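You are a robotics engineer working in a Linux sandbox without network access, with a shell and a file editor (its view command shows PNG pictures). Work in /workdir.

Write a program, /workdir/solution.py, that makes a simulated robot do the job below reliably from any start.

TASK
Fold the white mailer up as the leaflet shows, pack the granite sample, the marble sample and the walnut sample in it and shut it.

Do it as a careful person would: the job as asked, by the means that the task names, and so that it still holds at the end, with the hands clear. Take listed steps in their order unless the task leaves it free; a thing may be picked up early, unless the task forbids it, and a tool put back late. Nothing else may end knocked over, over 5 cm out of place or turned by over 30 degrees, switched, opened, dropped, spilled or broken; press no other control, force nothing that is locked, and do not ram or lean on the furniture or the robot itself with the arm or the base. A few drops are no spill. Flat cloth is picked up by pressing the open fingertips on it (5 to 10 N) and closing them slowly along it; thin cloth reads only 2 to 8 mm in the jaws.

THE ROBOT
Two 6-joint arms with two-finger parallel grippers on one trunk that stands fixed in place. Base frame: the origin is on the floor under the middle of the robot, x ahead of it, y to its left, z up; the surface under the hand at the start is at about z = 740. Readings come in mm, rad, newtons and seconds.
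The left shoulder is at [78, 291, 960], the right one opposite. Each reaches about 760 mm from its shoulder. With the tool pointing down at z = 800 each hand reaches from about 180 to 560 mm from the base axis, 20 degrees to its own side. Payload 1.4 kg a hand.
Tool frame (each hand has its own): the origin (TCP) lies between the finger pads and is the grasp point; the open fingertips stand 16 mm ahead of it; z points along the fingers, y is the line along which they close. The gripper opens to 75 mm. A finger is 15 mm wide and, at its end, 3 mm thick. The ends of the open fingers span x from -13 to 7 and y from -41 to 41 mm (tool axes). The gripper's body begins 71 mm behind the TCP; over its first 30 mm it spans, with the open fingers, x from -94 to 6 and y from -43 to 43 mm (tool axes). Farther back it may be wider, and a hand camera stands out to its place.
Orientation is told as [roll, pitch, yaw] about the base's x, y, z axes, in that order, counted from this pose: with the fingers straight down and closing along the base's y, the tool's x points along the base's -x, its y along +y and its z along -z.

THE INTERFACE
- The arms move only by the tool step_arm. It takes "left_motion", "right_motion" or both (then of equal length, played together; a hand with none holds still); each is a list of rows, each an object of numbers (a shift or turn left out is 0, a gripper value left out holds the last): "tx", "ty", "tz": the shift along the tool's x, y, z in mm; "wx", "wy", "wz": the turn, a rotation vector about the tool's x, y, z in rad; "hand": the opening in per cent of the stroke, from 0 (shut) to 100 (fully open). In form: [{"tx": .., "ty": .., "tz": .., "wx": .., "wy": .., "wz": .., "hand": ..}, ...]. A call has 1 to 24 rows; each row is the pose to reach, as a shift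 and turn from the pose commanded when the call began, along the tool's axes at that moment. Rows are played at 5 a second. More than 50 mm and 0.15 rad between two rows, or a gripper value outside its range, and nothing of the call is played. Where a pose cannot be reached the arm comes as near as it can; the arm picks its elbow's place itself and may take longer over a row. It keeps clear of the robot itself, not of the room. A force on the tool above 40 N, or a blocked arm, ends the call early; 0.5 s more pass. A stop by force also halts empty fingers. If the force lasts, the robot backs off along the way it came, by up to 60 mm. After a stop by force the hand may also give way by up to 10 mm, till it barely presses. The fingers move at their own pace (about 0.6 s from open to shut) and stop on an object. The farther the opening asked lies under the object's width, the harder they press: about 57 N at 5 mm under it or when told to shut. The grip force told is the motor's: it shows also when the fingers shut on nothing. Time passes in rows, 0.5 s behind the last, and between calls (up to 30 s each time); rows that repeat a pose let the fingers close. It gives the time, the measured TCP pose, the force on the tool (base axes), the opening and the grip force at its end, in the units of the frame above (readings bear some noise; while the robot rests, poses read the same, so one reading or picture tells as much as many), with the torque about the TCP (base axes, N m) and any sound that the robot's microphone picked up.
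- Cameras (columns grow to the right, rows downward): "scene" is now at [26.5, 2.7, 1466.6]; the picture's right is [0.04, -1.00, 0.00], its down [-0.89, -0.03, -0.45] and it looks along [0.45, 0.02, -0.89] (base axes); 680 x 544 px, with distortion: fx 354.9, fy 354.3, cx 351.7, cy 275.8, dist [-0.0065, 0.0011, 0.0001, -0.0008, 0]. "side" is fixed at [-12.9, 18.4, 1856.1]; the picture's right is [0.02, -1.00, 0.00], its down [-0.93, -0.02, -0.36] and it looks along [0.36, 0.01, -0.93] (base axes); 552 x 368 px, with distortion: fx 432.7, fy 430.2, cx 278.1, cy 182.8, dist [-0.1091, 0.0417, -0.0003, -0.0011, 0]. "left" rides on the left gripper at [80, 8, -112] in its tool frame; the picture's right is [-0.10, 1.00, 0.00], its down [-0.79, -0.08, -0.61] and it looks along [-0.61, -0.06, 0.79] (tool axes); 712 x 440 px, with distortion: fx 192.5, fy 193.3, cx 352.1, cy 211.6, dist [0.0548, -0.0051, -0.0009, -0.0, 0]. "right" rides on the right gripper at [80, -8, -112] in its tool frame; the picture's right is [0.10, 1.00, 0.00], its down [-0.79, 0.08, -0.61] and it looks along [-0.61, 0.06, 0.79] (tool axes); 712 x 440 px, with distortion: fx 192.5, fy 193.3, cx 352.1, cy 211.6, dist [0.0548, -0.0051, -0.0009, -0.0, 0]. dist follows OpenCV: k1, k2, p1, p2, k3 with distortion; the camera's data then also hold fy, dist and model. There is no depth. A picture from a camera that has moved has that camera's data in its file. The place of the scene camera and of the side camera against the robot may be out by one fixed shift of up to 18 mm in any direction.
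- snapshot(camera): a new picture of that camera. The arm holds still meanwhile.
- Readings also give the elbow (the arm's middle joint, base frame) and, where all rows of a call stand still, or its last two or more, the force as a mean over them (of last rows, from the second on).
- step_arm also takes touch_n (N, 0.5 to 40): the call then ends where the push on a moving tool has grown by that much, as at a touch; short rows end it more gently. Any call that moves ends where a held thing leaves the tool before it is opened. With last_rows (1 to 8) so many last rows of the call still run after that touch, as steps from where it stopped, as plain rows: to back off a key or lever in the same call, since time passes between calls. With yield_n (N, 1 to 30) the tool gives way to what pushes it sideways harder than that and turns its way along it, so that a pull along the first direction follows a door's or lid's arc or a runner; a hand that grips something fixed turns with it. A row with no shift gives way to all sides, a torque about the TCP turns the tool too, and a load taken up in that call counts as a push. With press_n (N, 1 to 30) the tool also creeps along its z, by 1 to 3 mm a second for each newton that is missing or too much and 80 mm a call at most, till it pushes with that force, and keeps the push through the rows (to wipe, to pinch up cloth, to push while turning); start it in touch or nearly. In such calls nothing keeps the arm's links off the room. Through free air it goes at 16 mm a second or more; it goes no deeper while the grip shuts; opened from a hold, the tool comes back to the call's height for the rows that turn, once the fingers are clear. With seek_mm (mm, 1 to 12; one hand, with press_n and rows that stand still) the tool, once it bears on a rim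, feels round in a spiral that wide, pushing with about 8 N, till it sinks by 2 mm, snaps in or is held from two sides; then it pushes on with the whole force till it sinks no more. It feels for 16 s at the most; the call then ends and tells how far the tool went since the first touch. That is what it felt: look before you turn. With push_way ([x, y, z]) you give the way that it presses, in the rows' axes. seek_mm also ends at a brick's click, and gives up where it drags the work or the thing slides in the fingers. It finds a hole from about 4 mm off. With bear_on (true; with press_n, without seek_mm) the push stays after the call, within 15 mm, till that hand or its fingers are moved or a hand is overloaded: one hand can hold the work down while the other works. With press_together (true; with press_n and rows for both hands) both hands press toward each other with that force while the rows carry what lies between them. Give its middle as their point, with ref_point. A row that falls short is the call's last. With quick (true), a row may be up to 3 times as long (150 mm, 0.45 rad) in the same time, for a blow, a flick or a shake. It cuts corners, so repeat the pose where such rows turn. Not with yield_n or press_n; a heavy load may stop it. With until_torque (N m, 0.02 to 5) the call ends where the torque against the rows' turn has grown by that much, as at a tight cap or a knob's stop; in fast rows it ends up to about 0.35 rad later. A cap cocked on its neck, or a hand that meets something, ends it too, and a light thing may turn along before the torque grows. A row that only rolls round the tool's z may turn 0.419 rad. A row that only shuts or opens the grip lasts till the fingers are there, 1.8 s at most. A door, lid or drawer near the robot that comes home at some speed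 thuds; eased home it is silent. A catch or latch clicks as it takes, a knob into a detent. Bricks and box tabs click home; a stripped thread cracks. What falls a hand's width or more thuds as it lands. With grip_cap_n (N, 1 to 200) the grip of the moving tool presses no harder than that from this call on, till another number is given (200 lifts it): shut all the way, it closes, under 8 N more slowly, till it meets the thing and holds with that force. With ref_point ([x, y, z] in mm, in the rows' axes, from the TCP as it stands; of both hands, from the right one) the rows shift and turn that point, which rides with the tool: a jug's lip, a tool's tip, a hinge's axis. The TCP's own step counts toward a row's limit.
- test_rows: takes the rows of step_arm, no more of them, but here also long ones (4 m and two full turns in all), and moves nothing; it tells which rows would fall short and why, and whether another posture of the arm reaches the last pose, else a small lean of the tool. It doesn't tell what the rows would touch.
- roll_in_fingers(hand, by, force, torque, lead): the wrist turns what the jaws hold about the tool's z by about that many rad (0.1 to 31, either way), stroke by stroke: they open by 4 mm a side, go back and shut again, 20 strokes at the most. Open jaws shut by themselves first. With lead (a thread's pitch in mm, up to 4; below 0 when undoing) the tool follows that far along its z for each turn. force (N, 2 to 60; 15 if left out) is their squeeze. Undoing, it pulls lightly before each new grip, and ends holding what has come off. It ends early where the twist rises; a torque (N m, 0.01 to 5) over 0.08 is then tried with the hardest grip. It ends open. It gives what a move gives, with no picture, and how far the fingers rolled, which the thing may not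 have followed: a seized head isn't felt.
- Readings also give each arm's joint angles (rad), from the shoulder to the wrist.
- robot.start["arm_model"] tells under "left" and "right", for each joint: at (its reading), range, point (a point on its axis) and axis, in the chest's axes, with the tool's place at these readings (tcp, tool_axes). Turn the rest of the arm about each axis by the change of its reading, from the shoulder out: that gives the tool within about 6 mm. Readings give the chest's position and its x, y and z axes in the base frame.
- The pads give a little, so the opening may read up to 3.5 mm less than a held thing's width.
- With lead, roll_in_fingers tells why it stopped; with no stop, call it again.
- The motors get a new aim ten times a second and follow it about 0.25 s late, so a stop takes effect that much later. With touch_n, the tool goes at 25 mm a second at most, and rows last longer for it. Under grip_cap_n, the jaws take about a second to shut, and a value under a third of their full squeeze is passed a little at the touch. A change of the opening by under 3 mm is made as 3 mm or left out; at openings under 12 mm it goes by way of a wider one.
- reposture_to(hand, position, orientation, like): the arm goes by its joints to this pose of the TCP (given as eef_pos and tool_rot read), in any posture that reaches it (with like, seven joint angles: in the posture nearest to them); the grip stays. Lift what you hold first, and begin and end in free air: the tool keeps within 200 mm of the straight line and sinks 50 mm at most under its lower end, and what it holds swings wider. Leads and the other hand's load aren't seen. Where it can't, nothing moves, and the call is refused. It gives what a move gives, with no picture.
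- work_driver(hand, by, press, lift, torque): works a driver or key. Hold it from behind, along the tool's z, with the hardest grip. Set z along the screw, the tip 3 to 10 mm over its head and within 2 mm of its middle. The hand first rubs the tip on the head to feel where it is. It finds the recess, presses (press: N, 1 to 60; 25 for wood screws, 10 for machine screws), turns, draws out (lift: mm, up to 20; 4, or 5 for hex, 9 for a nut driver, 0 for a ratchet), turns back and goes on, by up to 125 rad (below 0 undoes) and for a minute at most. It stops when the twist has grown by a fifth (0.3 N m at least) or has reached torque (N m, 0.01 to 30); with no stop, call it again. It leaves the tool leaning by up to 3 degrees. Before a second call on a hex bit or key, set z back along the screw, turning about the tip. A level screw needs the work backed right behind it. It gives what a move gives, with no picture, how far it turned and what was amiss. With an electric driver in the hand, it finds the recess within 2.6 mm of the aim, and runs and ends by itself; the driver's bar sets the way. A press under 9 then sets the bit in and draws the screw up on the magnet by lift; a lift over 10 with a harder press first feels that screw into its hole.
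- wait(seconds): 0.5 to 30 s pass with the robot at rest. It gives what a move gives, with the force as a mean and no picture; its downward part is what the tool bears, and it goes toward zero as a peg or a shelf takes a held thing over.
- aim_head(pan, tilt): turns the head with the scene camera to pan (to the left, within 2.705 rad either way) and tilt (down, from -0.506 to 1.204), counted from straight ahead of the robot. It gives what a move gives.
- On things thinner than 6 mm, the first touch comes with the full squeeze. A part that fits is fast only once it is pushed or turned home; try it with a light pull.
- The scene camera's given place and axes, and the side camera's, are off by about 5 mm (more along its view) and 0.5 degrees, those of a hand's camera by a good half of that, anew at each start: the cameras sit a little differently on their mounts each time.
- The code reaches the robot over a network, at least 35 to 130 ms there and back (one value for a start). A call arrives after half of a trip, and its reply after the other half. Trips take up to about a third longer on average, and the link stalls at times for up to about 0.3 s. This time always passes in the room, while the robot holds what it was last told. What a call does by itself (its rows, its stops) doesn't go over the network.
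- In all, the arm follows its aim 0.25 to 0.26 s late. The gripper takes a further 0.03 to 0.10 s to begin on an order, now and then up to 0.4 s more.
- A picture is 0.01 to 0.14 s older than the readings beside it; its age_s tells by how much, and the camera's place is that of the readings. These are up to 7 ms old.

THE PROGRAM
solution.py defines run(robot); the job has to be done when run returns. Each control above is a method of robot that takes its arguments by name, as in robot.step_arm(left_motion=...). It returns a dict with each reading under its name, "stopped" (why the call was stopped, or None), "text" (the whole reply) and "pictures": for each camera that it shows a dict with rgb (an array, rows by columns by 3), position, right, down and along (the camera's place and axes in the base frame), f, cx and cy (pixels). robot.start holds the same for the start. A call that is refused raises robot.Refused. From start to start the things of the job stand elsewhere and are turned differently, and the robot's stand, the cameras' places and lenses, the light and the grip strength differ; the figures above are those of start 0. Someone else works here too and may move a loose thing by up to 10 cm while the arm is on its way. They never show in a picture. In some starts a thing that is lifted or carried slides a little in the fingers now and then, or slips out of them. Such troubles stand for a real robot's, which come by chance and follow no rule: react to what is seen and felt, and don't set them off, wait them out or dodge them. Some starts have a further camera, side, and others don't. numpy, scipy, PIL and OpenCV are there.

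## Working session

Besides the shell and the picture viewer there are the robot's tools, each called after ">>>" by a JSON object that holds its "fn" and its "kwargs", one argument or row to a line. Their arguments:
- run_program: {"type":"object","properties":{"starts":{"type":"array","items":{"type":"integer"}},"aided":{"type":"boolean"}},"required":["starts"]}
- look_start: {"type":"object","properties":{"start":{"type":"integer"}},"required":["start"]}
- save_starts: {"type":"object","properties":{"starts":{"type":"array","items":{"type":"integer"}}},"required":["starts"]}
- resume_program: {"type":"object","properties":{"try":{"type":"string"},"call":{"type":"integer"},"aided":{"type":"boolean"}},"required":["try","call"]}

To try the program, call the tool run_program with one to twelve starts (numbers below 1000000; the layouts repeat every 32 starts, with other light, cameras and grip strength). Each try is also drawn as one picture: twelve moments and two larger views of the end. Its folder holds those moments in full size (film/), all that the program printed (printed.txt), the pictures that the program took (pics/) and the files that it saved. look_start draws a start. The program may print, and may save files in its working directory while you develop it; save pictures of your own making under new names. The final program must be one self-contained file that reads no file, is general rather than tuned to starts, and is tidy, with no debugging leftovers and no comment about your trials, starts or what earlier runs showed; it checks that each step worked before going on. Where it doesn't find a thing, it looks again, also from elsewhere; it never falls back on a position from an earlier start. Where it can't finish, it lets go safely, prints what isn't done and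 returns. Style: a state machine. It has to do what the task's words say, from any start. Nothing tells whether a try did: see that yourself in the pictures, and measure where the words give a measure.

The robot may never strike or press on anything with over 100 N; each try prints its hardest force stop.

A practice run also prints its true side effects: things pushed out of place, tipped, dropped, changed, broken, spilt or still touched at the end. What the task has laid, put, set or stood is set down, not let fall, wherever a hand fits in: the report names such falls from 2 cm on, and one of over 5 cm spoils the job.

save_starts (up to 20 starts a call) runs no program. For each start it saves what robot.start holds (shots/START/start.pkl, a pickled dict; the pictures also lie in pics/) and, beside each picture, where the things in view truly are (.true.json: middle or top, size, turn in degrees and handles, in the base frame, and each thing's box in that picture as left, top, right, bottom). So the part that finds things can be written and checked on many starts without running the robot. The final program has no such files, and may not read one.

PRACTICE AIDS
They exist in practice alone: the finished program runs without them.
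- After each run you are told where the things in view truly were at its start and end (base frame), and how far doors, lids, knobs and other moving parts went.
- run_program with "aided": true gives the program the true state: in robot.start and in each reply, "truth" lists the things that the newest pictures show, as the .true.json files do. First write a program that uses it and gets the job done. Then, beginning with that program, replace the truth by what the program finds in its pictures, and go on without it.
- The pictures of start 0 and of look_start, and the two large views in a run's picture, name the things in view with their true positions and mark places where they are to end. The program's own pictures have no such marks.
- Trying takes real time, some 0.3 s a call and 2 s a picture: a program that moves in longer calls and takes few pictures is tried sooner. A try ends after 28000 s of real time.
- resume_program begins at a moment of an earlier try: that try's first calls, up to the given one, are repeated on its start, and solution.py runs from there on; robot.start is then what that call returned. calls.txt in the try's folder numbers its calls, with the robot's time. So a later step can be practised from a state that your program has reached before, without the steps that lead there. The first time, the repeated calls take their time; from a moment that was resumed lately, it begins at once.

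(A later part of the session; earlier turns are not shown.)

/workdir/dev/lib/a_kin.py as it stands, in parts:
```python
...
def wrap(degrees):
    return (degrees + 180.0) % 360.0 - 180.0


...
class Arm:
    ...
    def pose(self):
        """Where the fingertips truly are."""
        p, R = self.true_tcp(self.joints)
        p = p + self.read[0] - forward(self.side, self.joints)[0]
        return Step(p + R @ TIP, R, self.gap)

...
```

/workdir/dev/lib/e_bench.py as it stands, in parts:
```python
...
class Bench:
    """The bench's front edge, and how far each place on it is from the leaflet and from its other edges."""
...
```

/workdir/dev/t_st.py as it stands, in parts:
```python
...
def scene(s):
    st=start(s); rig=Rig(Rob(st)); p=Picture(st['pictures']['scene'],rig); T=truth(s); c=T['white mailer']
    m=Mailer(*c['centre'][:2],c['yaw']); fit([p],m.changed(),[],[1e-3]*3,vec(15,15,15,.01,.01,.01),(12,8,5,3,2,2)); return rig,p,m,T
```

```bash
cd /workdir/dev; cat lib/e_bench.py lib/x_dev.py L.py off.py mk.sh
```

```text
# ---------------------------------------------------------------- the bench and the samples

SAMPLES = "granite", "marble", "walnut"
SAMPLE_CORNERS = vec(*[(x, y, z) for x in (-40, 40) for y in (-22, 22) for z in (0, 18)])
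CELL = 5.0
MAP_X, MAP_Y = np.arange(50, 1000, CELL), np.arange(-750, 750, CELL)


def ramp(values, low, high):
    return np.clip((values - low) / (high - low), 0, 1).astype(np.float32)


def covered(picture, mailer, grid, margin):
    """Which points of a grid the mailer hides in a picture, with a margin of so many cells."""
    depth = card_depth(mailer.frames(), picture.place, grid.reshape(-1, 3)).min(0).reshape(grid.shape[:2])
    return cv2.dilate(np.isfinite(depth).astype(np.uint8), np.ones((2 * margin + 1,) * 2)) > 0


def tints(picture, mailer, grid):
    """How much darker, bluer and greener than the bench's wood a picture is at the points of a grid."""
    middle = table_grid(np.arange(320, 620, 12.0), np.arange(-480, 480, 12.0))
    bare = picture.shows(middle) & ~covered(picture, mailer, middle, 1)
    wood = np.median(picture.from_above(picture.logs, middle)[bare if bare.sum() > 20 else ...].reshape(-1, 3), axis=0)
    red, green, blue = np.moveaxis(picture.from_above(picture.logs, grid) - wood, -1, 0)
    return -green, blue - red, green - red


class Bench:
    """The bench's front edge, and how far each place on it is from the leaflet and from its other edges."""

    def __init__(self, picture, mailer):
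        grid = table_grid(MAP_X, MAP_Y)
        dark, blue, _ = tints(picture, mailer, grid)
        seen = picture.shows(grid) & ~covered(picture, mailer, grid, 3)
        wood = (blue < 0.16) & (dark < 0.55)
        middle = seen & (np.abs(grid[..., 1]) < 450)
        share = (middle & wood & (dark < 0.4)).sum(1) / np.maximum(middle.sum(1), 1)
        self.front = MAP_X[np.argmax(np.cumsum((0.5 - share) * (MAP_X < 420)))] + CELL / 2
        other = (seen & ~wood & (grid[..., 0] > self.front + 10)).astype(np.uint8)
        other = cv2.morphologyEx(cv2.medianBlur(other, 3), cv2.MORPH_OPEN, np.ones((13, 13)))
        self.distances = cv2.distanceTransform(1 - other, cv2.DIST_L2, 5) * CELL

    def room(self, points):
        cells = np.clip((points[..., :2] - [MAP_X[0], MAP_Y[0]]) / CELL + 0.5, 0, vec(*self.distances.shape) - 1)
        return self.distances[cells[..., 0].astype(int), cells[..., 1].astype(int)]


# A sample's middle, on the surface that it lies on, and the way (degrees) of its long side.
Sample = namedtuple("Sample", "p yaw")


def sample_looks(picture, mailer, grid, kind):
    """How much each point of a grid looks like that sample, how much like any thing, and whether it is seen."""
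    dark, blue, green = tints(picture, mailer, grid)
    if kind == "marble":
        own = ramp(green, 0.14, 0.24)
    elif kind == "walnut":
        own = ramp(dark, 0.3, 0.6) * ramp(blue, 0.2, 0.1) * ramp(green, 0.03, -0.04)
    else:
        grain = cv2.GaussianBlur(np.abs(picture.bright - cv2.medianBlur(picture.bright, 5)), (0, 0), 1.5)
        own = ramp(picture.from_above(grain, grid), 0.008, 0.03) * ramp(blue, 0.08, 0.18) * ramp(green, 0.22, 0.16)
    thing = np.maximum(ramp(dark, 0.2, 0.7), ramp(blue, 0.06, 0.24)) * ~covered(picture, mailer, grid, 1)
    return own, thing, picture.shows(grid).astype(np.float32)


def sample_shape(picture, sample, cell, size):
    """The sample as a picture shows it, in a square grid at half its height."""
    corners = SAMPLE_CORNERS @ turn(EZ, sample.yaw).T + sample.p
    rays = corners - picture.place
    flat = picture.place + rays * ((sample.p[2] + 9 - picture.place[2]) / rays[:, 2:]) - sample.p
    shape = np.zeros((size, size), np.uint8)
    outline = cv2.convexHull(((flat[:, 1::-1] / cell + size // 2) * 16).astype(np.int32))
    return cv2.fillConvexPoly(shape, outline, 1, shift=4).astype(np.float32)


def locate_sample(pictures, mailer, kind, near, reach=30):
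    """The sample of that kind within reach of a place, and how sure that is (0 to 1)."""
    cell, half = 2.0, 32
    offsets = np.arange(-half - reach // 2, half + reach // 2 + 1) * cell
    grid = table_grid(near[0] + offsets, near[1] + offsets, near[2] + 9)
    looks = [sample_looks(picture, mailer, grid, kind) for picture in pictures]
    best = -np.inf, None, 0.0
    for yaw in range(0, 180, 4):
        score = own_sum = seen_sum = 0
        for picture, (own, thing, seen) in zip(pictures, looks):
            shape = sample_shape(picture, Sample(near, yaw), cell, 2 * half + 1)
            rim = cv2.dilate(shape, np.ones((9, 9))) - shape
            score += cv2.matchTemplate((own / 2 + thing - 0.45) * seen, shape - rim, cv2.TM_CCORR)
            own_sum += cv2.matchTemplate(own * seen, shape - rim, cv2.TM_CCORR) / shape.sum()
            seen_sum += cv2.matchTemplate(seen, shape, cv2.TM_CCORR) / shape.sum()
        i, j = np.unravel_index(score.argmax(), score.shape)
        if score[i, j] > best[0]:
            found = Sample(vec(*grid[i + half, j + half, :2], near[2]), yaw)
            best = score[i, j], found, own_sum[i, j] / max(seen_sum[i, j], 0.8)
    return best[1:]


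def search_sample(pictures, mailer, bench, kind):
    """The sample of that kind, wherever on the bench the pictures show it, or None."""
    grid = table_grid(MAP_X, MAP_Y, TABLE + 9)
    total, count = 0, 0
    for picture in pictures:
        own, _, seen = sample_looks(picture, mailer, grid, kind)
        seen *= np.linalg.norm(grid - picture.place, axis=-1) < 2.2 * (picture.place[2] - TABLE)
        total, count = total + own * seen, count + seen
    own = total / np.maximum(count, 1)
    score = cv2.GaussianBlur(own, (0, 0), 3) - cv2.GaussianBlur(own, (0, 0), 9)
    score *= (grid[..., 0] > bench.front - 20) & (grid[..., 0] < bench.front + 600) & (bench.room(grid) > 0)
    tried = []
    for _ in range(3):
        i, j = np.unravel_index(score.argmax(), score.shape)
        tried.append(locate_sample(pictures, mailer, kind, vec(MAP_X[i], MAP_Y[j], TABLE)))
        score *= np.linalg.norm(grid - grid[i, j], axis=-1) > 50
    sample, sure = max(tried, key=lambda pair: pair[1])
    return sample if sure > 0.3 else None

import pickle, time
np.set_printoptions(precision=1,suppress=True,linewidth=170)
TN={'front wall':'front','back wall':'back','lid':'lid','tuck flap':'tuck'}
for e in('left ','right '): TN.update({e+'front ear':e+'front ear',e+'back ear':e+'back ear',e+'outer wall':e+'outer',e+'wall top':e+'top',e+'inner wall':e+'inner',e+'lid wing':e+'wing'})
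def short(n): return ''.join(w[0] for w in n.split()) if ' ' in n else n
def say(*a):
    if not OFF: print(*a)
OFF=False; QUIET=("ear","outer","top","inner")
class Dev(Rig):
    def __init__(s,robot):
        s.log=[]; s.n=0; s.folds={}; s.off=getattr(robot,'offline',None) is True; super().__init__(robot); globals()['OFF']=s.off
    def take(s,r):
        super().take(r)
        if r is not s.robot.start:
            s.n+=1
            extra=[l for l in r['text'].split('\n') if l.strip() and (':' not in l or not l.startswith(('left_','right_','left joints','right joints','clock','chest','head','stops so')))]
            if extra: print('   [%d]'%s.n,str(extra)[:230])
    def snap(s,cam,label=''):
        r=s.robot.snapshot(camera=cam); s.n+=1; c=dict(r['pictures'][cam]); d=dict(c); d['png']=cv2.imencode('.png',d.pop('rgb')[:,:,::-1])[1]
        s.truth=r.get('truth') or []; s.T={t['name'][13:]:t for t in s.truth if t['name'].startswith('white mailer')}
        s.seen={TN[k]:t['now'] for k,t in s.T.items() if k in TN}; s.folds.update(s.seen)
        s.log.append(dict(cam=cam,pic=d,n=s.n,label=label,truth=s.truth,folds=dict(s.folds),read={k:v for k,v in s.reply.items() if k not in('pictures','truth')},terms={a.name:a.terms for a in s.arms},command={a.name:a.command for a in s.arms}))
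        return c
    def save(s):
        if not s.off: pickle.dump(s.log,open('log.pkl','wb'))
    def expect(s,box,**folds):
        box.folds.update({k.replace('_',' '):v for k,v in folds.items()})
        if s.off: s.robot.box=box
    def tell(s,label,hand=None,cam='scene',**folds):
        if hand: s.expect(hand.mailer,**folds)
        if s.off: return s.robot.report(label,s.arms)
        s.snap(cam,label); m=s.T.get('',{}); t=f"{hand.local(hand.arm.pose().p)} F{hand.arm.force@hand.axes}" if hand else ''
        print(f'[{s.n}]',label,t,'|',*(m.get('centre') or []),m.get('yaw'),m.get('tilt') or '','|',' '.join(f"{short(k)}={v:.0f}" for k,v in s.seen.items() if abs(v)>1.5 and not(abs(v-90)<2.6 and k.split()[-1] in QUIET)))
    def truebox(s,cam='scene'):
        if s.off: return s.robot.box
        s.snap(cam,'box'); T=s.T; m=T['']; yaw=m['yaw']; ref={'front wall':(0,-61.5),'back wall':(0,61.5),'left outer wall':(-108.3,0),'right outer wall':(108.3,0)}
        A=np.array([(0,0)]+[ref[k] for k in ref if k in T]); P=np.array([m['centre'][:2]]+[T[k]['pivot'][:2] for k in ref if k in T])
        if len(A)>3:
            a=A-A.mean(0);b=P-P.mean(0); yaw=yaw+wrap(math.degrees(math.atan2((a[:,0]*b[:,1]-a[:,1]*b[:,0]).sum(),(a*b).sum()))-yaw)/2
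        o=P.mean(0)-turn(EZ,yaw)[:2,:2]@A.mean(0); print(f'[{s.n}] box',o,round(yaw,1),' '.join(f"{short(k)}={v:.0f}" for k,v in s.folds.items() if abs(v)>1.5))
        return Mailer(*o,yaw,s.folds)
def setup(robot,st=None):
    rig=Dev(robot)
    if st is None:
        c=[t for t in robot.start['truth'] if t['name']=='white mailer'][0]['centre']
        st=min(CAL,key=lambda k:np.hypot(*(np.array(CAL[k]['o'][:2])-c[:2])))
    for a in rig.arms: a.terms=np.array(CAL[st][a.name]); a.resync()
    return rig
# load the library for offline work
import glob,pickle,time,json,sys
for f in sorted(glob.glob('/workdir/dev/lib/[a-w]_*.py')): exec(compile(open(f).read(),f,'exec'))
np.set_printoptions(precision=2,suppress=True,linewidth=170)
class Rob:
    def __init__(s,st): s.start=st
def pic_of(rig,e):
    d=dict(e['pic']); d['rgb']=cv2.imdecode(d['png'],1)[:,:,::-1]; rig.take(e['read'])
    return Picture(d,rig,getattr(rig,e['cam'],None))
def draw(p,m,sc=2,reach=1.5):
    im=cv2.resize(p.rgb[:,:,::-1],None,fx=sc,fy=sc,interpolation=cv2.INTER_CUBIC); e=Edges(p,m); o,f=e.measure(reach)
    for uv,ok,r in zip(e.pixels,f,e.ridge): cv2.circle(im,tuple(((uv+.5)*sc-.5).round().astype(int).tolist()),1,((255,120,0) if r else (0,200,0)) if ok else (0,0,255),-1)
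    return im
def sheet(ims,cols,name='a'):
    h=max(i.shape[0] for i in ims); w=max(i.shape[1] for i in ims)
    ims=[cv2.copyMakeBorder(i,0,h-i.shape[0],0,w-i.shape[1],0) for i in ims]; cols=min(cols,len(ims))
    while len(ims)%cols: ims.append(ims[0]*0)
    cv2.imwrite(f'/workdir/view/{name}.png',np.vstack([np.hstack(ims[i:i+cols]) for i in range(0,len(ims),cols)]))
def start(s): return pickle.load(open(f'/workdir/shots/{s}/start.pkl','rb'))
def start_truth(s):
    T=json.load(open(glob.glob(f'/workdir/shots/{s}/pics/*scene.true.json')[0])); T=T if isinstance(T,list) else T.get('things',T)
    return {t['name']:t for t in T}
TN={'front wall':'front','back wall':'back','lid':'lid','tuck flap':'tuck'}
for e in('left ','right '): TN.update({e+'front ear':e+'front ear',e+'back ear':e+'back ear',e+'outer wall':e+'outer',e+'wall top':e+'top',e+'inner wall':e+'inner',e+'lid wing':e+'wing'})
def short(n): return ''.join(w[0] for w in n.split()) if ' ' in n else n
# offline kinematic + clearance check of /workdir/solution.py: python3 dev/off.py x y yaw
import sys,pickle
exec(open('/workdir/solution.py').read())
from scipy.spatial import cKDTree
def cloud(g,side):
    P=[];tag=[]
    for s in range(0,72,6):
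        xb=np.interp(s,[0,51,71],[-6,-50,-90]); t=np.interp(s,[0,26,71],[2,9,22])
        for x in np.linspace(xb,6,max(2,int((6-xb)/10))):
            for sg in(1,-1): P+= [(x,sg*(g/2+t),-s),(x,sg*g/2,-s)]; tag+=['tip' if s<25 else 'finger']*2
    for s in(87,102,117):
        for x in np.linspace(-94,6,8):
            for y in np.linspace(-43,43,7): P.append((x,y,-s)); tag.append('body')
    for s in range(125,220,15):
        for a in range(0,360,30): r=32 if s<160 else 42; P.append((-44+r*cosd(a),r*sind(a),-s)); tag.append('motor')
    for d in np.array(np.meshgrid(*[[-1,0,1]]*3)).reshape(3,-1).T: P.append(vec(80,8*side,-132)+d*16); tag.append('cam')
    for t in np.linspace(0,1,6): P.append(vec(-10,0,-150)*t+vec(70,8*side,-140)*(1-t)); tag.append('cam')
    return np.array(P),np.array(tag)
GRID={}
for n,(par,cr,way,poly) in PANELS.items():
    c=np.array(poly,np.float32); lo,hi=c.min(0),c.max(0)
    g=[(x,y,1.5) for x in np.arange(lo[0],hi[0]+1,4) for y in np.arange(lo[1],hi[1]+1,4) if cv2.pointPolygonTest(c,(float(x),float(y)),False)>=0]
    GRID[n]=np.array(g+[(*p,1.5) for p in poly])
class Fake:
    offline=True; Refused=RuntimeError
    def __init__(s,box):
        st=pickle.load(open('/workdir/shots/0/start.pkl','rb')); s.box=box; s.worst={}
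        s.pose={n:(vec(*st[n+'_eef_pos']),Rotation.from_euler('xyz',st[n+'_tool_rot']).as_matrix()@DOWN) for n in('left','right')}; s.gap=dict(left=75,right=75)
        s.start=s.reply(); s.rows=0
    def reply(s):
        r=dict(stopped=None,text='',clock=0,truth=[dict(name='white mailer',centre=[340,-38,741])])
        for n,(p,R) in s.pose.items():
            q=inverse(1 if n=='left' else -1,p,R)
            r.update({n+'_eef_pos':list(p),n+'_tool_rot':list(Rotation.from_matrix(R@DOWN.T).as_euler('xyz')),n+'_joint angles':list(np.insert(q,2,0)),n+'_contact_force':[0,0,0],n+'_finger_gap':s.gap[n],n+'_finger_force':0})
        return r
    def note(s,k,v):
        if v<s.worst.get(k,1e9): s.worst[k]=v
    def clouds(s):
        C={}
        for n,(p,R) in s.pose.items():
            side=1 if n=='left' else -1; q=inverse(side,p,R); pts=forward(side,q)[2]; s.note(n[0]+' joints',joint_room(q)*100)
            a=Arm(n); a.terms=np.array(CAL[0][n]); p,R=a.true_tcp(q)
            P,tag=cloud(s.gap[n],side); P=(P+TIP)@R.T+p
            for i,j,r in((2,3,38),(3,4,42)):
                ax=unit(pts[j]-pts[i]); u=unit(cross(ax,EZ+.01)); v=cross(ax,u)
                Q=[pts[i]+(pts[j]-pts[i])*t+r*(u*cosd(b)+v*sind(b)) for t in np.linspace(0,1.1,14 if i==2 else 5) for b in range(0,360,40)]
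                P=np.vstack([P,Q]); tag=np.concatenate([tag,['arm']*len(Q)])
            C[n]=P,tag
            s.note(n[0]+' table',P[(tag!='tip')&(tag!='finger'),2].min()-740); s.note(n[0]+' keepout',body_room(side,q))
        return C
    def sweep(s,C):
        for pn,g in GRID.items():
            T=cKDTree(s.box.points(pn,g))
            for n,(P,tag) in C.items():
                d=T.query(P,distance_upper_bound=30)[0]
                if d.min()<12: s.note(f'SWING {n[0]}.{tag[d.argmin()]}~{short(pn)}',d.min())
    def step_arm(s,**k):
        f=sys._getframe(); free=False
        while f: free|=f.f_code.co_name=='swing'; f=f.f_back
        base=dict(s.pose); N=len(k.get('left_motion') or k['right_motion']); s.rows+=N
        for i in range(N):
            for n in s.pose:
                if n+'_motion' in k:
                    r=k[n+'_motion'][i]; p,R=base[n]; s.pose[n]=p+R@[r['tx'],r['ty'],r['tz']],R@rot([r['wx'],r['wy'],r['wz']]); s.gap[n]=r['hand']*.75
            if i%2==0 or i==N-1: C=s.clouds(); s.note('hands',cKDTree(C['left'][0]).query(C['right'][0])[0].min()); free and s.sweep({n:c for n,c in C.items() if n+'_motion' in k})
        return s.reply()
    def wait(s,seconds): return s.reply()
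    def report(s,label,arms=()):
        C=s.clouds()
        for a in arms: P,tag=cloud(a.aim.grip,a.side); C[a.name][0][:len(P)]=P@a.aim.R.T+a.aim.p
        out=[f'{k}={v:.0f}' for k,v in s.worst.items() if v<(8 if 'joints' in k else 20)]; s.worst={}
        for pn,g in GRID.items():
            T=cKDTree(s.box.points(pn,g))
            for n,(P,tag) in C.items():
                d=T.query(P)[0]
                for t in('finger','body','motor','cam','arm'):
                    if d[tag==t].min()<(5 if t=='finger' else 9): out.append(f'{n[0]}.{t}~{short(pn)}')
        z=[np.round(s.box.axes.T@a.aim.R[:,2],1).tolist() for a in arms]
        print(label,z,*out)
a=[float(v) for v in sys.argv[1:4]] or [375,0,-90]
f=Fake(Mailer(*a)); run(f); print('rows',f.rows)
#!/bin/bash
cd /workdir/dev; cat lib/[a-w]_*.py lib/x_dev.py lib/x_cal.py "$@" > ../solution.py; python3 -m py_compile ../solution.py
```

```bash
cd /workdir/dev; cat g0.py; cat g1.py | head -80; cat t_cal.py; cat t_tr.py; cat t_st.py
```

```text
def rest(rig,*arms):
    rig.swing(*[(a,Step(vec(300,300*a.side,900),tool_axes((0,0,-1),(-1,0,0)))) for a in arms or rig.arms])
def drag(rig,box,goal,spots,press=7):
    def step(arm,t,Z,N=0,drive=0):
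        m=lambda t:Mailer(*(box.origin+(goal.origin-box.origin)*t)[:2],box.yaw+wrap(goal.yaw-box.yaw)*t).at(*spots[arm],Z)
        return arm.leaned(Step(m(t),tool_axes((0,-.35*arm.side,-1),(-1,.3*arm.side,0)),0,-N*EZ+drive*unit(m(t+.01)-m(t))))
    rig.swing(*[(a,step(a,0,50)) for a in spots]); rig.move(*[(a,step(a,0,8)) for a in spots],speed=15); rig.settle(*spots)
    rig.move(*[(a,[step(a,0,2),step(a,0,2,press)]) for a in spots],speed=4); print('press',[a.force for a in spots])
    n=max(4,int(max(np.linalg.norm(step(a,1,0).p-step(a,0,0).p) for a in spots)/8))
    rig.move(*[(a,[step(a,i/n,2,press,.55*press) for i in range(n+1)]) for a in spots],speed=50); print('lag',[(a.aim.p-a.pose().p,a.force) for a in spots])
    rig.move(*[(a,[step(a,1,2,press),step(a,1,4),step(a,1,50)]) for a in spots],speed=15)
def pin(rig,H,X,Y,pointing,camera,N=16):
    rig.move((H.arm,H((X,Y,9),pointing,camera)),speed=18); rig.settle(H.arm,tolerance=1.5)
    rig.move((H.arm,[H((X,Y,3),pointing,camera),H((X,Y,2.5),pointing,camera,push=(0,0,-N))]),speed=4); print('pin',H.local(H.arm.pose().p),H.arm.force@H.axes)
def unpin(rig,H,dx=0,dy=0,dz=70):
    a=H.arm.aim._replace(push=np.zeros(3)); rig.move((H.arm,[a,a._replace(p=a.p+6*EZ),a._replace(p=a.p+H.axes@(dx,dy,dz))]),speed=15)
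def rest(rig,*arms):
    rig.swing(*[(a,Step(vec(300,300*a.side,900),tool_axes((0,0,-1),(-1,0,0)))) for a in arms or rig.arms])
def pin(rig,H,X,Y,pointing,camera,N=20,Z=0):
    low=Z+3+max(abs(tool_axes(pointing,camera)[2,0])*6,abs(tool_axes(pointing,camera)[2,1])*2)
    rig.swing((H.arm,H((X,Y-(20 if pointing[1]>.25 else 0),max(80,Z+50)),pointing,camera)))
    rig.move((H.arm,H((X,Y,low+6),pointing,camera)),speed=18); rig.settle(H.arm,tolerance=1.5)
    rig.move((H.arm,[H((X,Y,low-2),pointing,camera),H((X,Y,low-2),pointing,camera,push=(0,0,-N))]),speed=4); say('pin',H.local(H.arm.pose().p),H.arm.force@H.axes)
def unpin(rig,H,dx=0,dy=0,dz=75):
    a=H.arm.aim._replace(push=np.zeros(3)); rig.move((H.arm,[a,a._replace(p=a.p+8*EZ),a._replace(p=a.p+H.axes@(dx,dy,dz))]),speed=15)

def brace(rig,W,force):
    H=rig.other(W.arm); return H,H.aim._replace(push=H.aim.push*EZ+W.axes@force)
def swinger(W,hinge,out,P,camera,G=0):
    hinge=vec(*hinge,0); out=vec(*out,0); y=tool_axes(P,camera)[:,1]; off=-y*np.sign(y@out)*G/2
    def S(r,a,z=0,along=0,up=0,side=0):
        d,n=out*cosd(a)+EZ*sind(a),EZ*cosd(a)-out*sind(a)
        return W(hinge+d*r-n*side+z*EZ+off,P,camera,G,n*up-d*along)
    def where():
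        p=W.local(W.arm.pose().p)-off-hinge; return vec(math.hypot(p@out,p[2]),math.degrees(math.atan2(p[2],p@out)),p[2])
    return S,where
def engage(rig,W,S,where,r,F,out,low=0):
    A=W.arm
    rig.swing((A,S(r+6,0,60))); rig.move((A,S(r+6,0,8+low)),speed=15); rig.settle(A)
    rig.move((A,[S(r+6,0,low),S(r+6,0,low,0,-7)]),speed=3); z=low if rig.off else where()[2]; s=f'engage z={z:.1f}'
    rig.move((A,[S(r+6,0,z,F/2,-4-F*.6),S(r-4,0,z,F,-4-F*.9)]),brace(rig,W,vec(*out,0)*F*.55),speed=3); s+=f' {where()} F{A.force@W.axes}'
    rig.move((A,[S(r-4,0,z,F,-F*k) for k in(.9,.6,.3,0)]),speed=3); say(s,f' {where()} F{A.force@W.axes}')
    return z
def scoop(rig,W,hinge,out,r,camera,F,T,top,curl=0):
    A=W.arm; S,where=swinger(W,hinge,out,-vec(*out,0)*.19-EZ,camera,28); z=engage(rig,W,S,where,r,F,out)
    rig.move((A,[S(r-4-curl*(a/top)**2.5,a,z,F,T*min(1,a/18)) for a in np.linspace(0,top,7)]),speed=3); rig.tell(str(where()),W,A.name)
    rig.wait(2.5)
    rig.move((A,[S(r-2,top*.6,0,F*.6,T/2),S(r+3,top*.5),S(r+15,top*.5),S(r+15,top*.5,50)]),brace(rig,W,vec(0,0,0)),speed=10)
def aside(rig,W): rig.swing((W.arm,W((235,-50,130),(-.3,.15,-1),(1,-.7,0))))
def flatten(rig,W,S,where,goal):
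    N,a=7,goal-3
    for _ in range(6):
        rig.move((W.arm,S(a,N)),speed=6); now=where()[1]; say('flatten',a,N,where())
        if now>goal-1.2 or rig.off: break
        N=min(N+.6*(goal-now),20); a=min(a+.55*(goal-now),goal+10)
    rig.wait(7)
def front_wall(rig,box):
    W,H=Hand(rig.right,box),Hand(rig.left,box); A=W.arm; t=lambda l,c='scene',**k:rig.tell(l,W,c,**k)
    pin(rig,H,-15,18,(-.6,-.2,-1),(1,0,0),24)
    scoop(rig,W,(32,-61.5),(0,-1),63.2,(1,0,0),13,4,23); t('raised',front=7)
    unpin(rig,H,20,0,75); pin(rig,H,22,18,(-.55,0,-1),(0,-1,0),22)
    S,where=swinger(W,(80,-61.5),(0,-1),(-.3,.25,-1),(1,0,0),28); z=engage(rig,W,S,where,62,7,(0,-1),2)
    rig.move((A,[S(59,a,z,7,5*min(1,a/15)) for a in(0,5,10,15,22,30)]),speed=4)
    rig.move((A,[S(58,45,2,5,5),S(56,60,2,2,4.5),S(53,75,2,0,4,2),S(50,90,2,0,4,2)]),speed=6)
    rig.move((A,[S(50,a,2,0,4,2) for a in(105,120,135,145)]),brace(rig,W,vec(0,-1,0)),speed=6)
    flatten(rig,W,lambda a,N:S(50,a,2,0,N,2),where,154); t('peak',front=154)
    rig.move((A,[S(50,a,2,0,0,2) for a in(145,120,100,84)]+[S(70,84),S(100,84)]),speed=12); t('free',front=90)
    aside(rig,W); unpin(rig,H,20,0,90)
def back_wall(rig,box):
    W,H=Hand(rig.right,box),Hand(rig.left,box); A=W.arm; t=lambda l,c='scene',**k:rig.tell(l,W,c,**k)
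    pin(rig,H,45,185,(-.3,.3,-1),(1,-.7,0),20)
    scoop(rig,W,(97,195),(1,0),55,(0,-1,0),8,3,40); t('raised',right_wing=14)
    def spat(X,z,push=(0,0,0),G=40,p=26): return W(vec(X,198,z)+vec(-sind(p),0,cosd(p))*G/2,(-cosd(p),.05,-sind(p)),(0,-1,0),G,push)
    rig.swing((A,spat(175,50))); rig.move((A,spat(165,9)),speed=12); rig.settle(A)
    rig.move((A,[spat(162,3,(0,0,-1.5)),spat(140,3,(-1,0,-1.5))]),speed=5)
    rig.move((A,[spat(97+43*cosd(a),3+43*sind(a),(-2.5*sind(a),0,2.5*cosd(a))) for a in(10,25,40,55,62)]),speed=6); t('bent',right_wing=60); rig.wait(3)
    def hold(d,s,G,a=0,N=0):
        Q=turn(EX,a); c=vec(0,61.5,1.5); out=vec(cosd(s),0,sind(s)); tw=a*.36
        P=-out*cosd(tw)-EY*sind(tw)+.05*EY
        return W(Q@(vec(97,198,1.5)+out*d-c)+c,Q@P,Q@(out*sind(tw)-EY*cosd(tw)),G,Q@EZ*N)
    rig.move((A,[hold(44,50,34),hold(44,32,24)]),speed=8); t('rest',right_wing=30)
    rig.move((A,[hold(24,32,16)]),speed=6)
    unpin(rig,H,0,0,90); pin(rig,H,10,-12,(-.5,.05,-1),(1,0,0),20)
    rig.move((A,[hold(24,32,0)]*3),grip_cap_n=6); t('pinch %.1f'%A.gap,right_wing=32)
    rig.move((A,[hold(24,32-a/6,0,a,min(3,a/5)) for a in(7,15,30)]),speed=6)
    rig.move((A,[hold(24,32-a/6,0,a,2) for a in(45,60,75,88)]),speed=9); t('90 %.1f'%A.gap,back=85,lid=7,right_wing=17)
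    rig.wait(2); rig.move((A,[hold(24,17,0,a) for a in(75,60,50)]+[hold(24,17,30,50)]*2+[hold(85,17,30,50)]),speed=14,grip_cap_n=200); t('rest',back=48,lid=1,right_wing=17)
    def arc(X,r,a,N=2.5,side=3,P=(-1,.15,-.62)): return W((X,61.5+r*cosd(a)+side*sind(a),1.5+r*sind(a)-side*cosd(a)),P,(0,-1,0),0,(0,-N*sind(a),N*cosd(a)))
    unpin(rig,H,60,0,90); pin(rig,H,166,-25,(-.7,0,-1),(0,-1,0),24)
    rig.swing((A,arc(190,160,26,0,8))); rig.move((A,arc(80,160,26,0,8)))
    rig.move((A,[arc(80,162,a,1.6*min(1,(a-40)/50),8) for a in(42,60,75,90,105,120)]),speed=10)
    P=(-.6,0,-1)
    rig.move((A,[arc(78,130,130,1.8,8,(-.8,.05,-.8)),arc(75,85,132,2.8,7,P),arc(72,50,135,4,7,P),arc(72,50,145,4,6,P)]),speed=8); t('slid',back=135,lid=3)
    def where(): p=W.local(A.pose().p)-(0,61.5,1.5); return vec(math.hypot(p[1],p[2]),math.degrees(math.atan2(p[2],p[1])+math.asin(6/math.hypot(p[1],p[2]))),p[2])
    flatten(rig,W,lambda a,N:arc(72,50,a,N,6,P),where,154); t('peak',back=154,lid=-3)
    rig.move((A,[arc(72,50,a,0,7,P) for a in(145,132)]+[arc(75,85,130,0,8,P),arc(78,130,128,0,8,(-.8,.05,-.8))]+[arc(80,162,a,0,8) for a in(120,100,85,75)]+[arc(200,150,75,0,8)]),speed=14); t('free',back=90,lid=1)
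exec(open('/workdir/dev/L.py').read()); exec(open('/workdir/dev/lib/x_cal.py').read())
for st in map(int,sys.argv[1:]):
    log=pickle.load(open(f'/workdir/runs/005_start{st}/log.pkl','rb'))
    rig=Rig(Rob(log[0]['read'])); cal=Calibration()
    t0=time.time(); p=pic_of(rig,log[0]); m=search_mailer(p,Mailer(400,0,0),range(-180,180,4))[0]
    fit([p],m,[],[20,20,5],vec(.01,.01,.01,1e-5,1e-5,1e-5),(6,4,3,2,2)); print('scene',m.pose,CAL[st]['o'],CAL[st]['yaw'],time.time()-t0)
    print(cal.add(p,m))
    L=[e for e in log if e['cam']=='left']; R=[e for e in log if e['cam']=='right']
    for n in range(0,26,2):
        s=''
        for e in (L[n],R[n]):
            t0=time.time(); p=pic_of(rig,e); ok=cal.add(p,m); s+=f'{ok} {time.time()-t0:.2f} '
        # error against stored calibration at all logged poses, in the blank's frame
        true=Mailer(*CAL[st]['o'][:2],CAL[st]['yaw']); out=[]
        for a,E in ((rig.left,L),(rig.right,R)):
            d=[]
            for e in E:
                a.take(e['read']); p1,R1=a.true_tcp(a.joints); p2,R2=a.true_tcp(a.joints,np.array(CAL[st][a.name]))
                d.append(m.local(p1+R1@TIP)-true.local(p2+R2@TIP))
            d=np.array(d); out+=[d.mean(0),np.abs(d).max(0)]
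        print(n,s,m.pose,*out)
exec(open('/workdir/dev/L.py').read())
log=pickle.load(open(f'/workdir/runs/005_start0/log.pkl','rb'))
rig=Rig(Rob(log[0]['read'])); cal=Calibration()
p=pic_of(rig,log[0]); m=Mailer(331,-33,-83); cal.add(p,m)
L=[e for e in log if e['cam']=='left']; R=[e for e in log if e['cam']=='right']
for n in range(0,26,2):
    for e in (L[n],R[n]): cal.add(pic_of(rig,e),m)
ims=[]
for run,ns,doubts in(('046',(68,69,70),{k:(-40,150) for k in NAMES if 'ear' in k}|{'front':(50,120),'back':(50,120)}),('046',(68,),{k:(-40,150) for k in NAMES if 'ear' in k}|{'front':(50,120),'back':(50,120)}),
    ('041',(41,),{'front':(0,130),'left front ear':(-80,20),'right front ear':(-80,20)}),('041',(106,),{'back':(0,130),'right wing':(0,70),'left back ear':(-80,20),'right back ear':(-80,20)}),
    ('050',(64,),{'right outer':(0,100),'right top':(0,100),'right inner':(0,100)}),('051',(60,),{'tuck':(0,100),'left wing':(0,130),'right wing':(0,130),'lid':(-20,20)}),('051',(87,),{'lid':(0,100)})):
    lg={e['n']:e for e in pickle.load(open(f'/workdir/runs/{run}_start0/log.pkl','rb'))}
    pics=[pic_of(rig,lg[n]) for n in ns]; e=lg[ns[0]]; e['folds'].update({'tuck':62,'lid':-8} if ns==(60,) else {}); T={t['name'][13:]:t for t in e['truth'] if 'mailer' in t['name']}
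    truth={k:0 for k in NAMES}|(dict.fromkeys([k for k in NAMES if 'wing' not in k and k not in('lid','tuck','floor')],90) if run>='050' else {})|lg[ns[-1]]['folds']
    m=Mailer(T['']['centre'][0]+9,T['']['centre'][1]-5,T['']['yaw']+1.5,truth|{k:truth[k]+(6 if k in('back','front','lid') else 15)*(-1)**i for i,k in enumerate(doubts)})
    t0=time.time(); s=track(pics,m,doubts)
    print(run,ns,f'{time.time()-t0:.1f}s sup {s:.2f}',m.pose,T['']['centre'],T['']['yaw'],' '.join(f"{short(k)} {truth[k]:.0f}>{m.folds[k]:.0f}" for k in NAMES if k in doubts or abs(truth[k]-m.folds[k])>2))
    for p in pics:
        c=p.project(m.at(0,30,50)).astype(int)*2; im=draw(p,m,2); ims.append(im[max(0,c[1]-190):c[1]+160,max(0,c[0]-240):c[0]+240])
sheet(ims,3)
exec(open('/workdir/dev/L.py').read())
import os
def truth(s):
    T=start_truth(s)
    for f in glob.glob(f'/workdir/shots/{s}/pics/*.true.json'):
        t=json.load(open(f)); t=t if isinstance(t,list) else t.get('things',t)
        for x in t: T.setdefault(x['name'],x)
    return T
def scene(s):
    st=start(s); rig=Rig(Rob(st)); p=Picture(st['pictures']['scene'],rig); T=truth(s); c=T['white mailer']
    m=Mailer(*c['centre'][:2],c['yaw']); fit([p],m.changed(),[],[1e-3]*3,vec(15,15,15,.01,.01,.01),(12,8,5,3,2,2)); return rig,p,m,T
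```

View /workdir/start0/pics/000_scene.png

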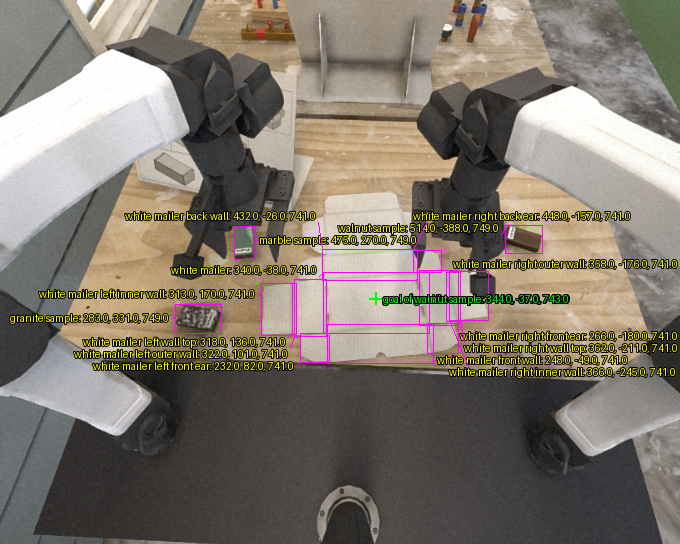

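```bash
cd /workdir/dev; cat > t_l.py <<'E'
exec(open('/workdir/dev/t_st.py').read())
for s in range(22):
    rig,p,m,T=scene(s); b=Bench(p,m)
    o=[f"{k[:3]}({T[k+' sample']['centre'][0]:.0f},{T[k+' sample']['centre'][1]:.0f},{wrap(2*(T[k+' sample']['yaw']+90))/2:.0f})" if k+' sample' in T else k[:3]+'?' for k in SAMPLES]
    print(s,m.pose.round(),b.front,*o, [ (k,v.get('centre')) for k,v in T.items() if 'mailer' not in k and 'sample' not in k])
E
python3 t_l.py; ls ../runs/016_start0/; cat ../runs/016_start0/printed.txt | tail -5
```

```text
0 [340. -38. -83.] 202.5 gra(283,331,82) mar(475,270,10) wal(514,-388,70) []
1 [558. -57. 111.] 297.5 gra(399,372,73) mar(542,326,-26) wal(539,-361,-16) []
2 [ 405.  173. -116.] 202.5 gra(275,417,33) mar(572,421,88) wal(374,-319,-45) []
3 [ 355.  -81. -143.] 202.5 gra(499,224,-73) mar(360,250,67) wal(249,-346,37) []
4 [405. -99. -75.] 202.5 gra(289,268,42) mar(259,404,56) wal(197,-192,-87) []
5 [ 419. -163.  -22.] 202.5 gra(514,308,-70) mar(412,296,-15) wal(399,-427,-3) []
6 [ 453. -138.    2.] 252.5 gra(389,235,55) mar(637,264,-47) wal(572,-373,63) []
7 [ 419. -106.  -94.] 202.5 gra(469,372,-42) mar(417,262,18) wal(344,-436,29) []
8 [ 452. -105. -110.] 297.5 gra(453,349,-73) mar(572,286,4) wal(573,-395,26) []
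9 [ 471.  -16. -133.] 297.5 gra(417,221,-60) mar(554,263,-14) wal(708,-349,-5) []
10 [283.  25. -80.] 202.5 gra(222,404,-20) mar(409,321,3) wal(479,-182,22) []
11 [ 365.  -86. -127.] 202.5 gra(447,230,-15) mar(284,285,73) wal(288,-410,-59) []
12 [454. -12. -95.] 247.5 gra(627,202,-21) mar(441,350,55) wal(326,-268,-56) []
13 [489. -65.  21.] 202.5 gra(431,466,-51) mar(555,349,-9) wal(565,-255,-72) []
14 [310.  20. -64.] 202.5 gra(275,342,30) mar(466,320,-40) wal(314,-365,52) []
15 [ 492. -156.  136.] 247.5 gra(399,293,88) mar(516,413,51) wal(624,-472,-71) []
16 [ 426.  -60. -108.] 247.5 gra(290,143,-77) mar(380,266,80) wal(384,-410,3) []
17 [ 480. -118. -108.] 252.5 gra(357,155,25) mar(491,263,86) wal(480,-427,8) []
18 [ 439. -138.  -33.] 247.5 gra(467,395,77) mar(477,232,-13) wal(437,-363,-14) []
19 [ 343.   57. -143.] 202.5 gra(216,379,-10) mar(444,483,-45) wal(451,-370,-76) []
20 [ 479. -165.  -27.] 297.5 gra(508,355,-81) mar(606,285,16) wal(677,-450,-20) []
21 [ 416.  111. -116.] 202.5 gra(249,383,12) mar(438,405,87) wal(349,-390,-7) []
calls.txt
film.png
log.pkl
printed.txt
solution.py
[25] 50 [106.  126.4  69. ] F[ 0.   6.1 -0.2] | 366.0 -9.0 741.0 -89.0  | 
[27] 95 [90.3 60.9 54.6] F[ 0.6  4.  -1.7] | 366.0 -9.0 741.0 -89.0  | 
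[29] 138 [90.  24.  40.2] F[ 1.1  2.8 -0.4] | 366.0 -9.0 741.0 -89.0  | 
[32] released [199.9  89.3  48.4] F[-1.  -3.8  0.4] | 367.0 -9.0 741.0 -89.0  | 
[35] box [367.1  -8.7] -88.7 
```

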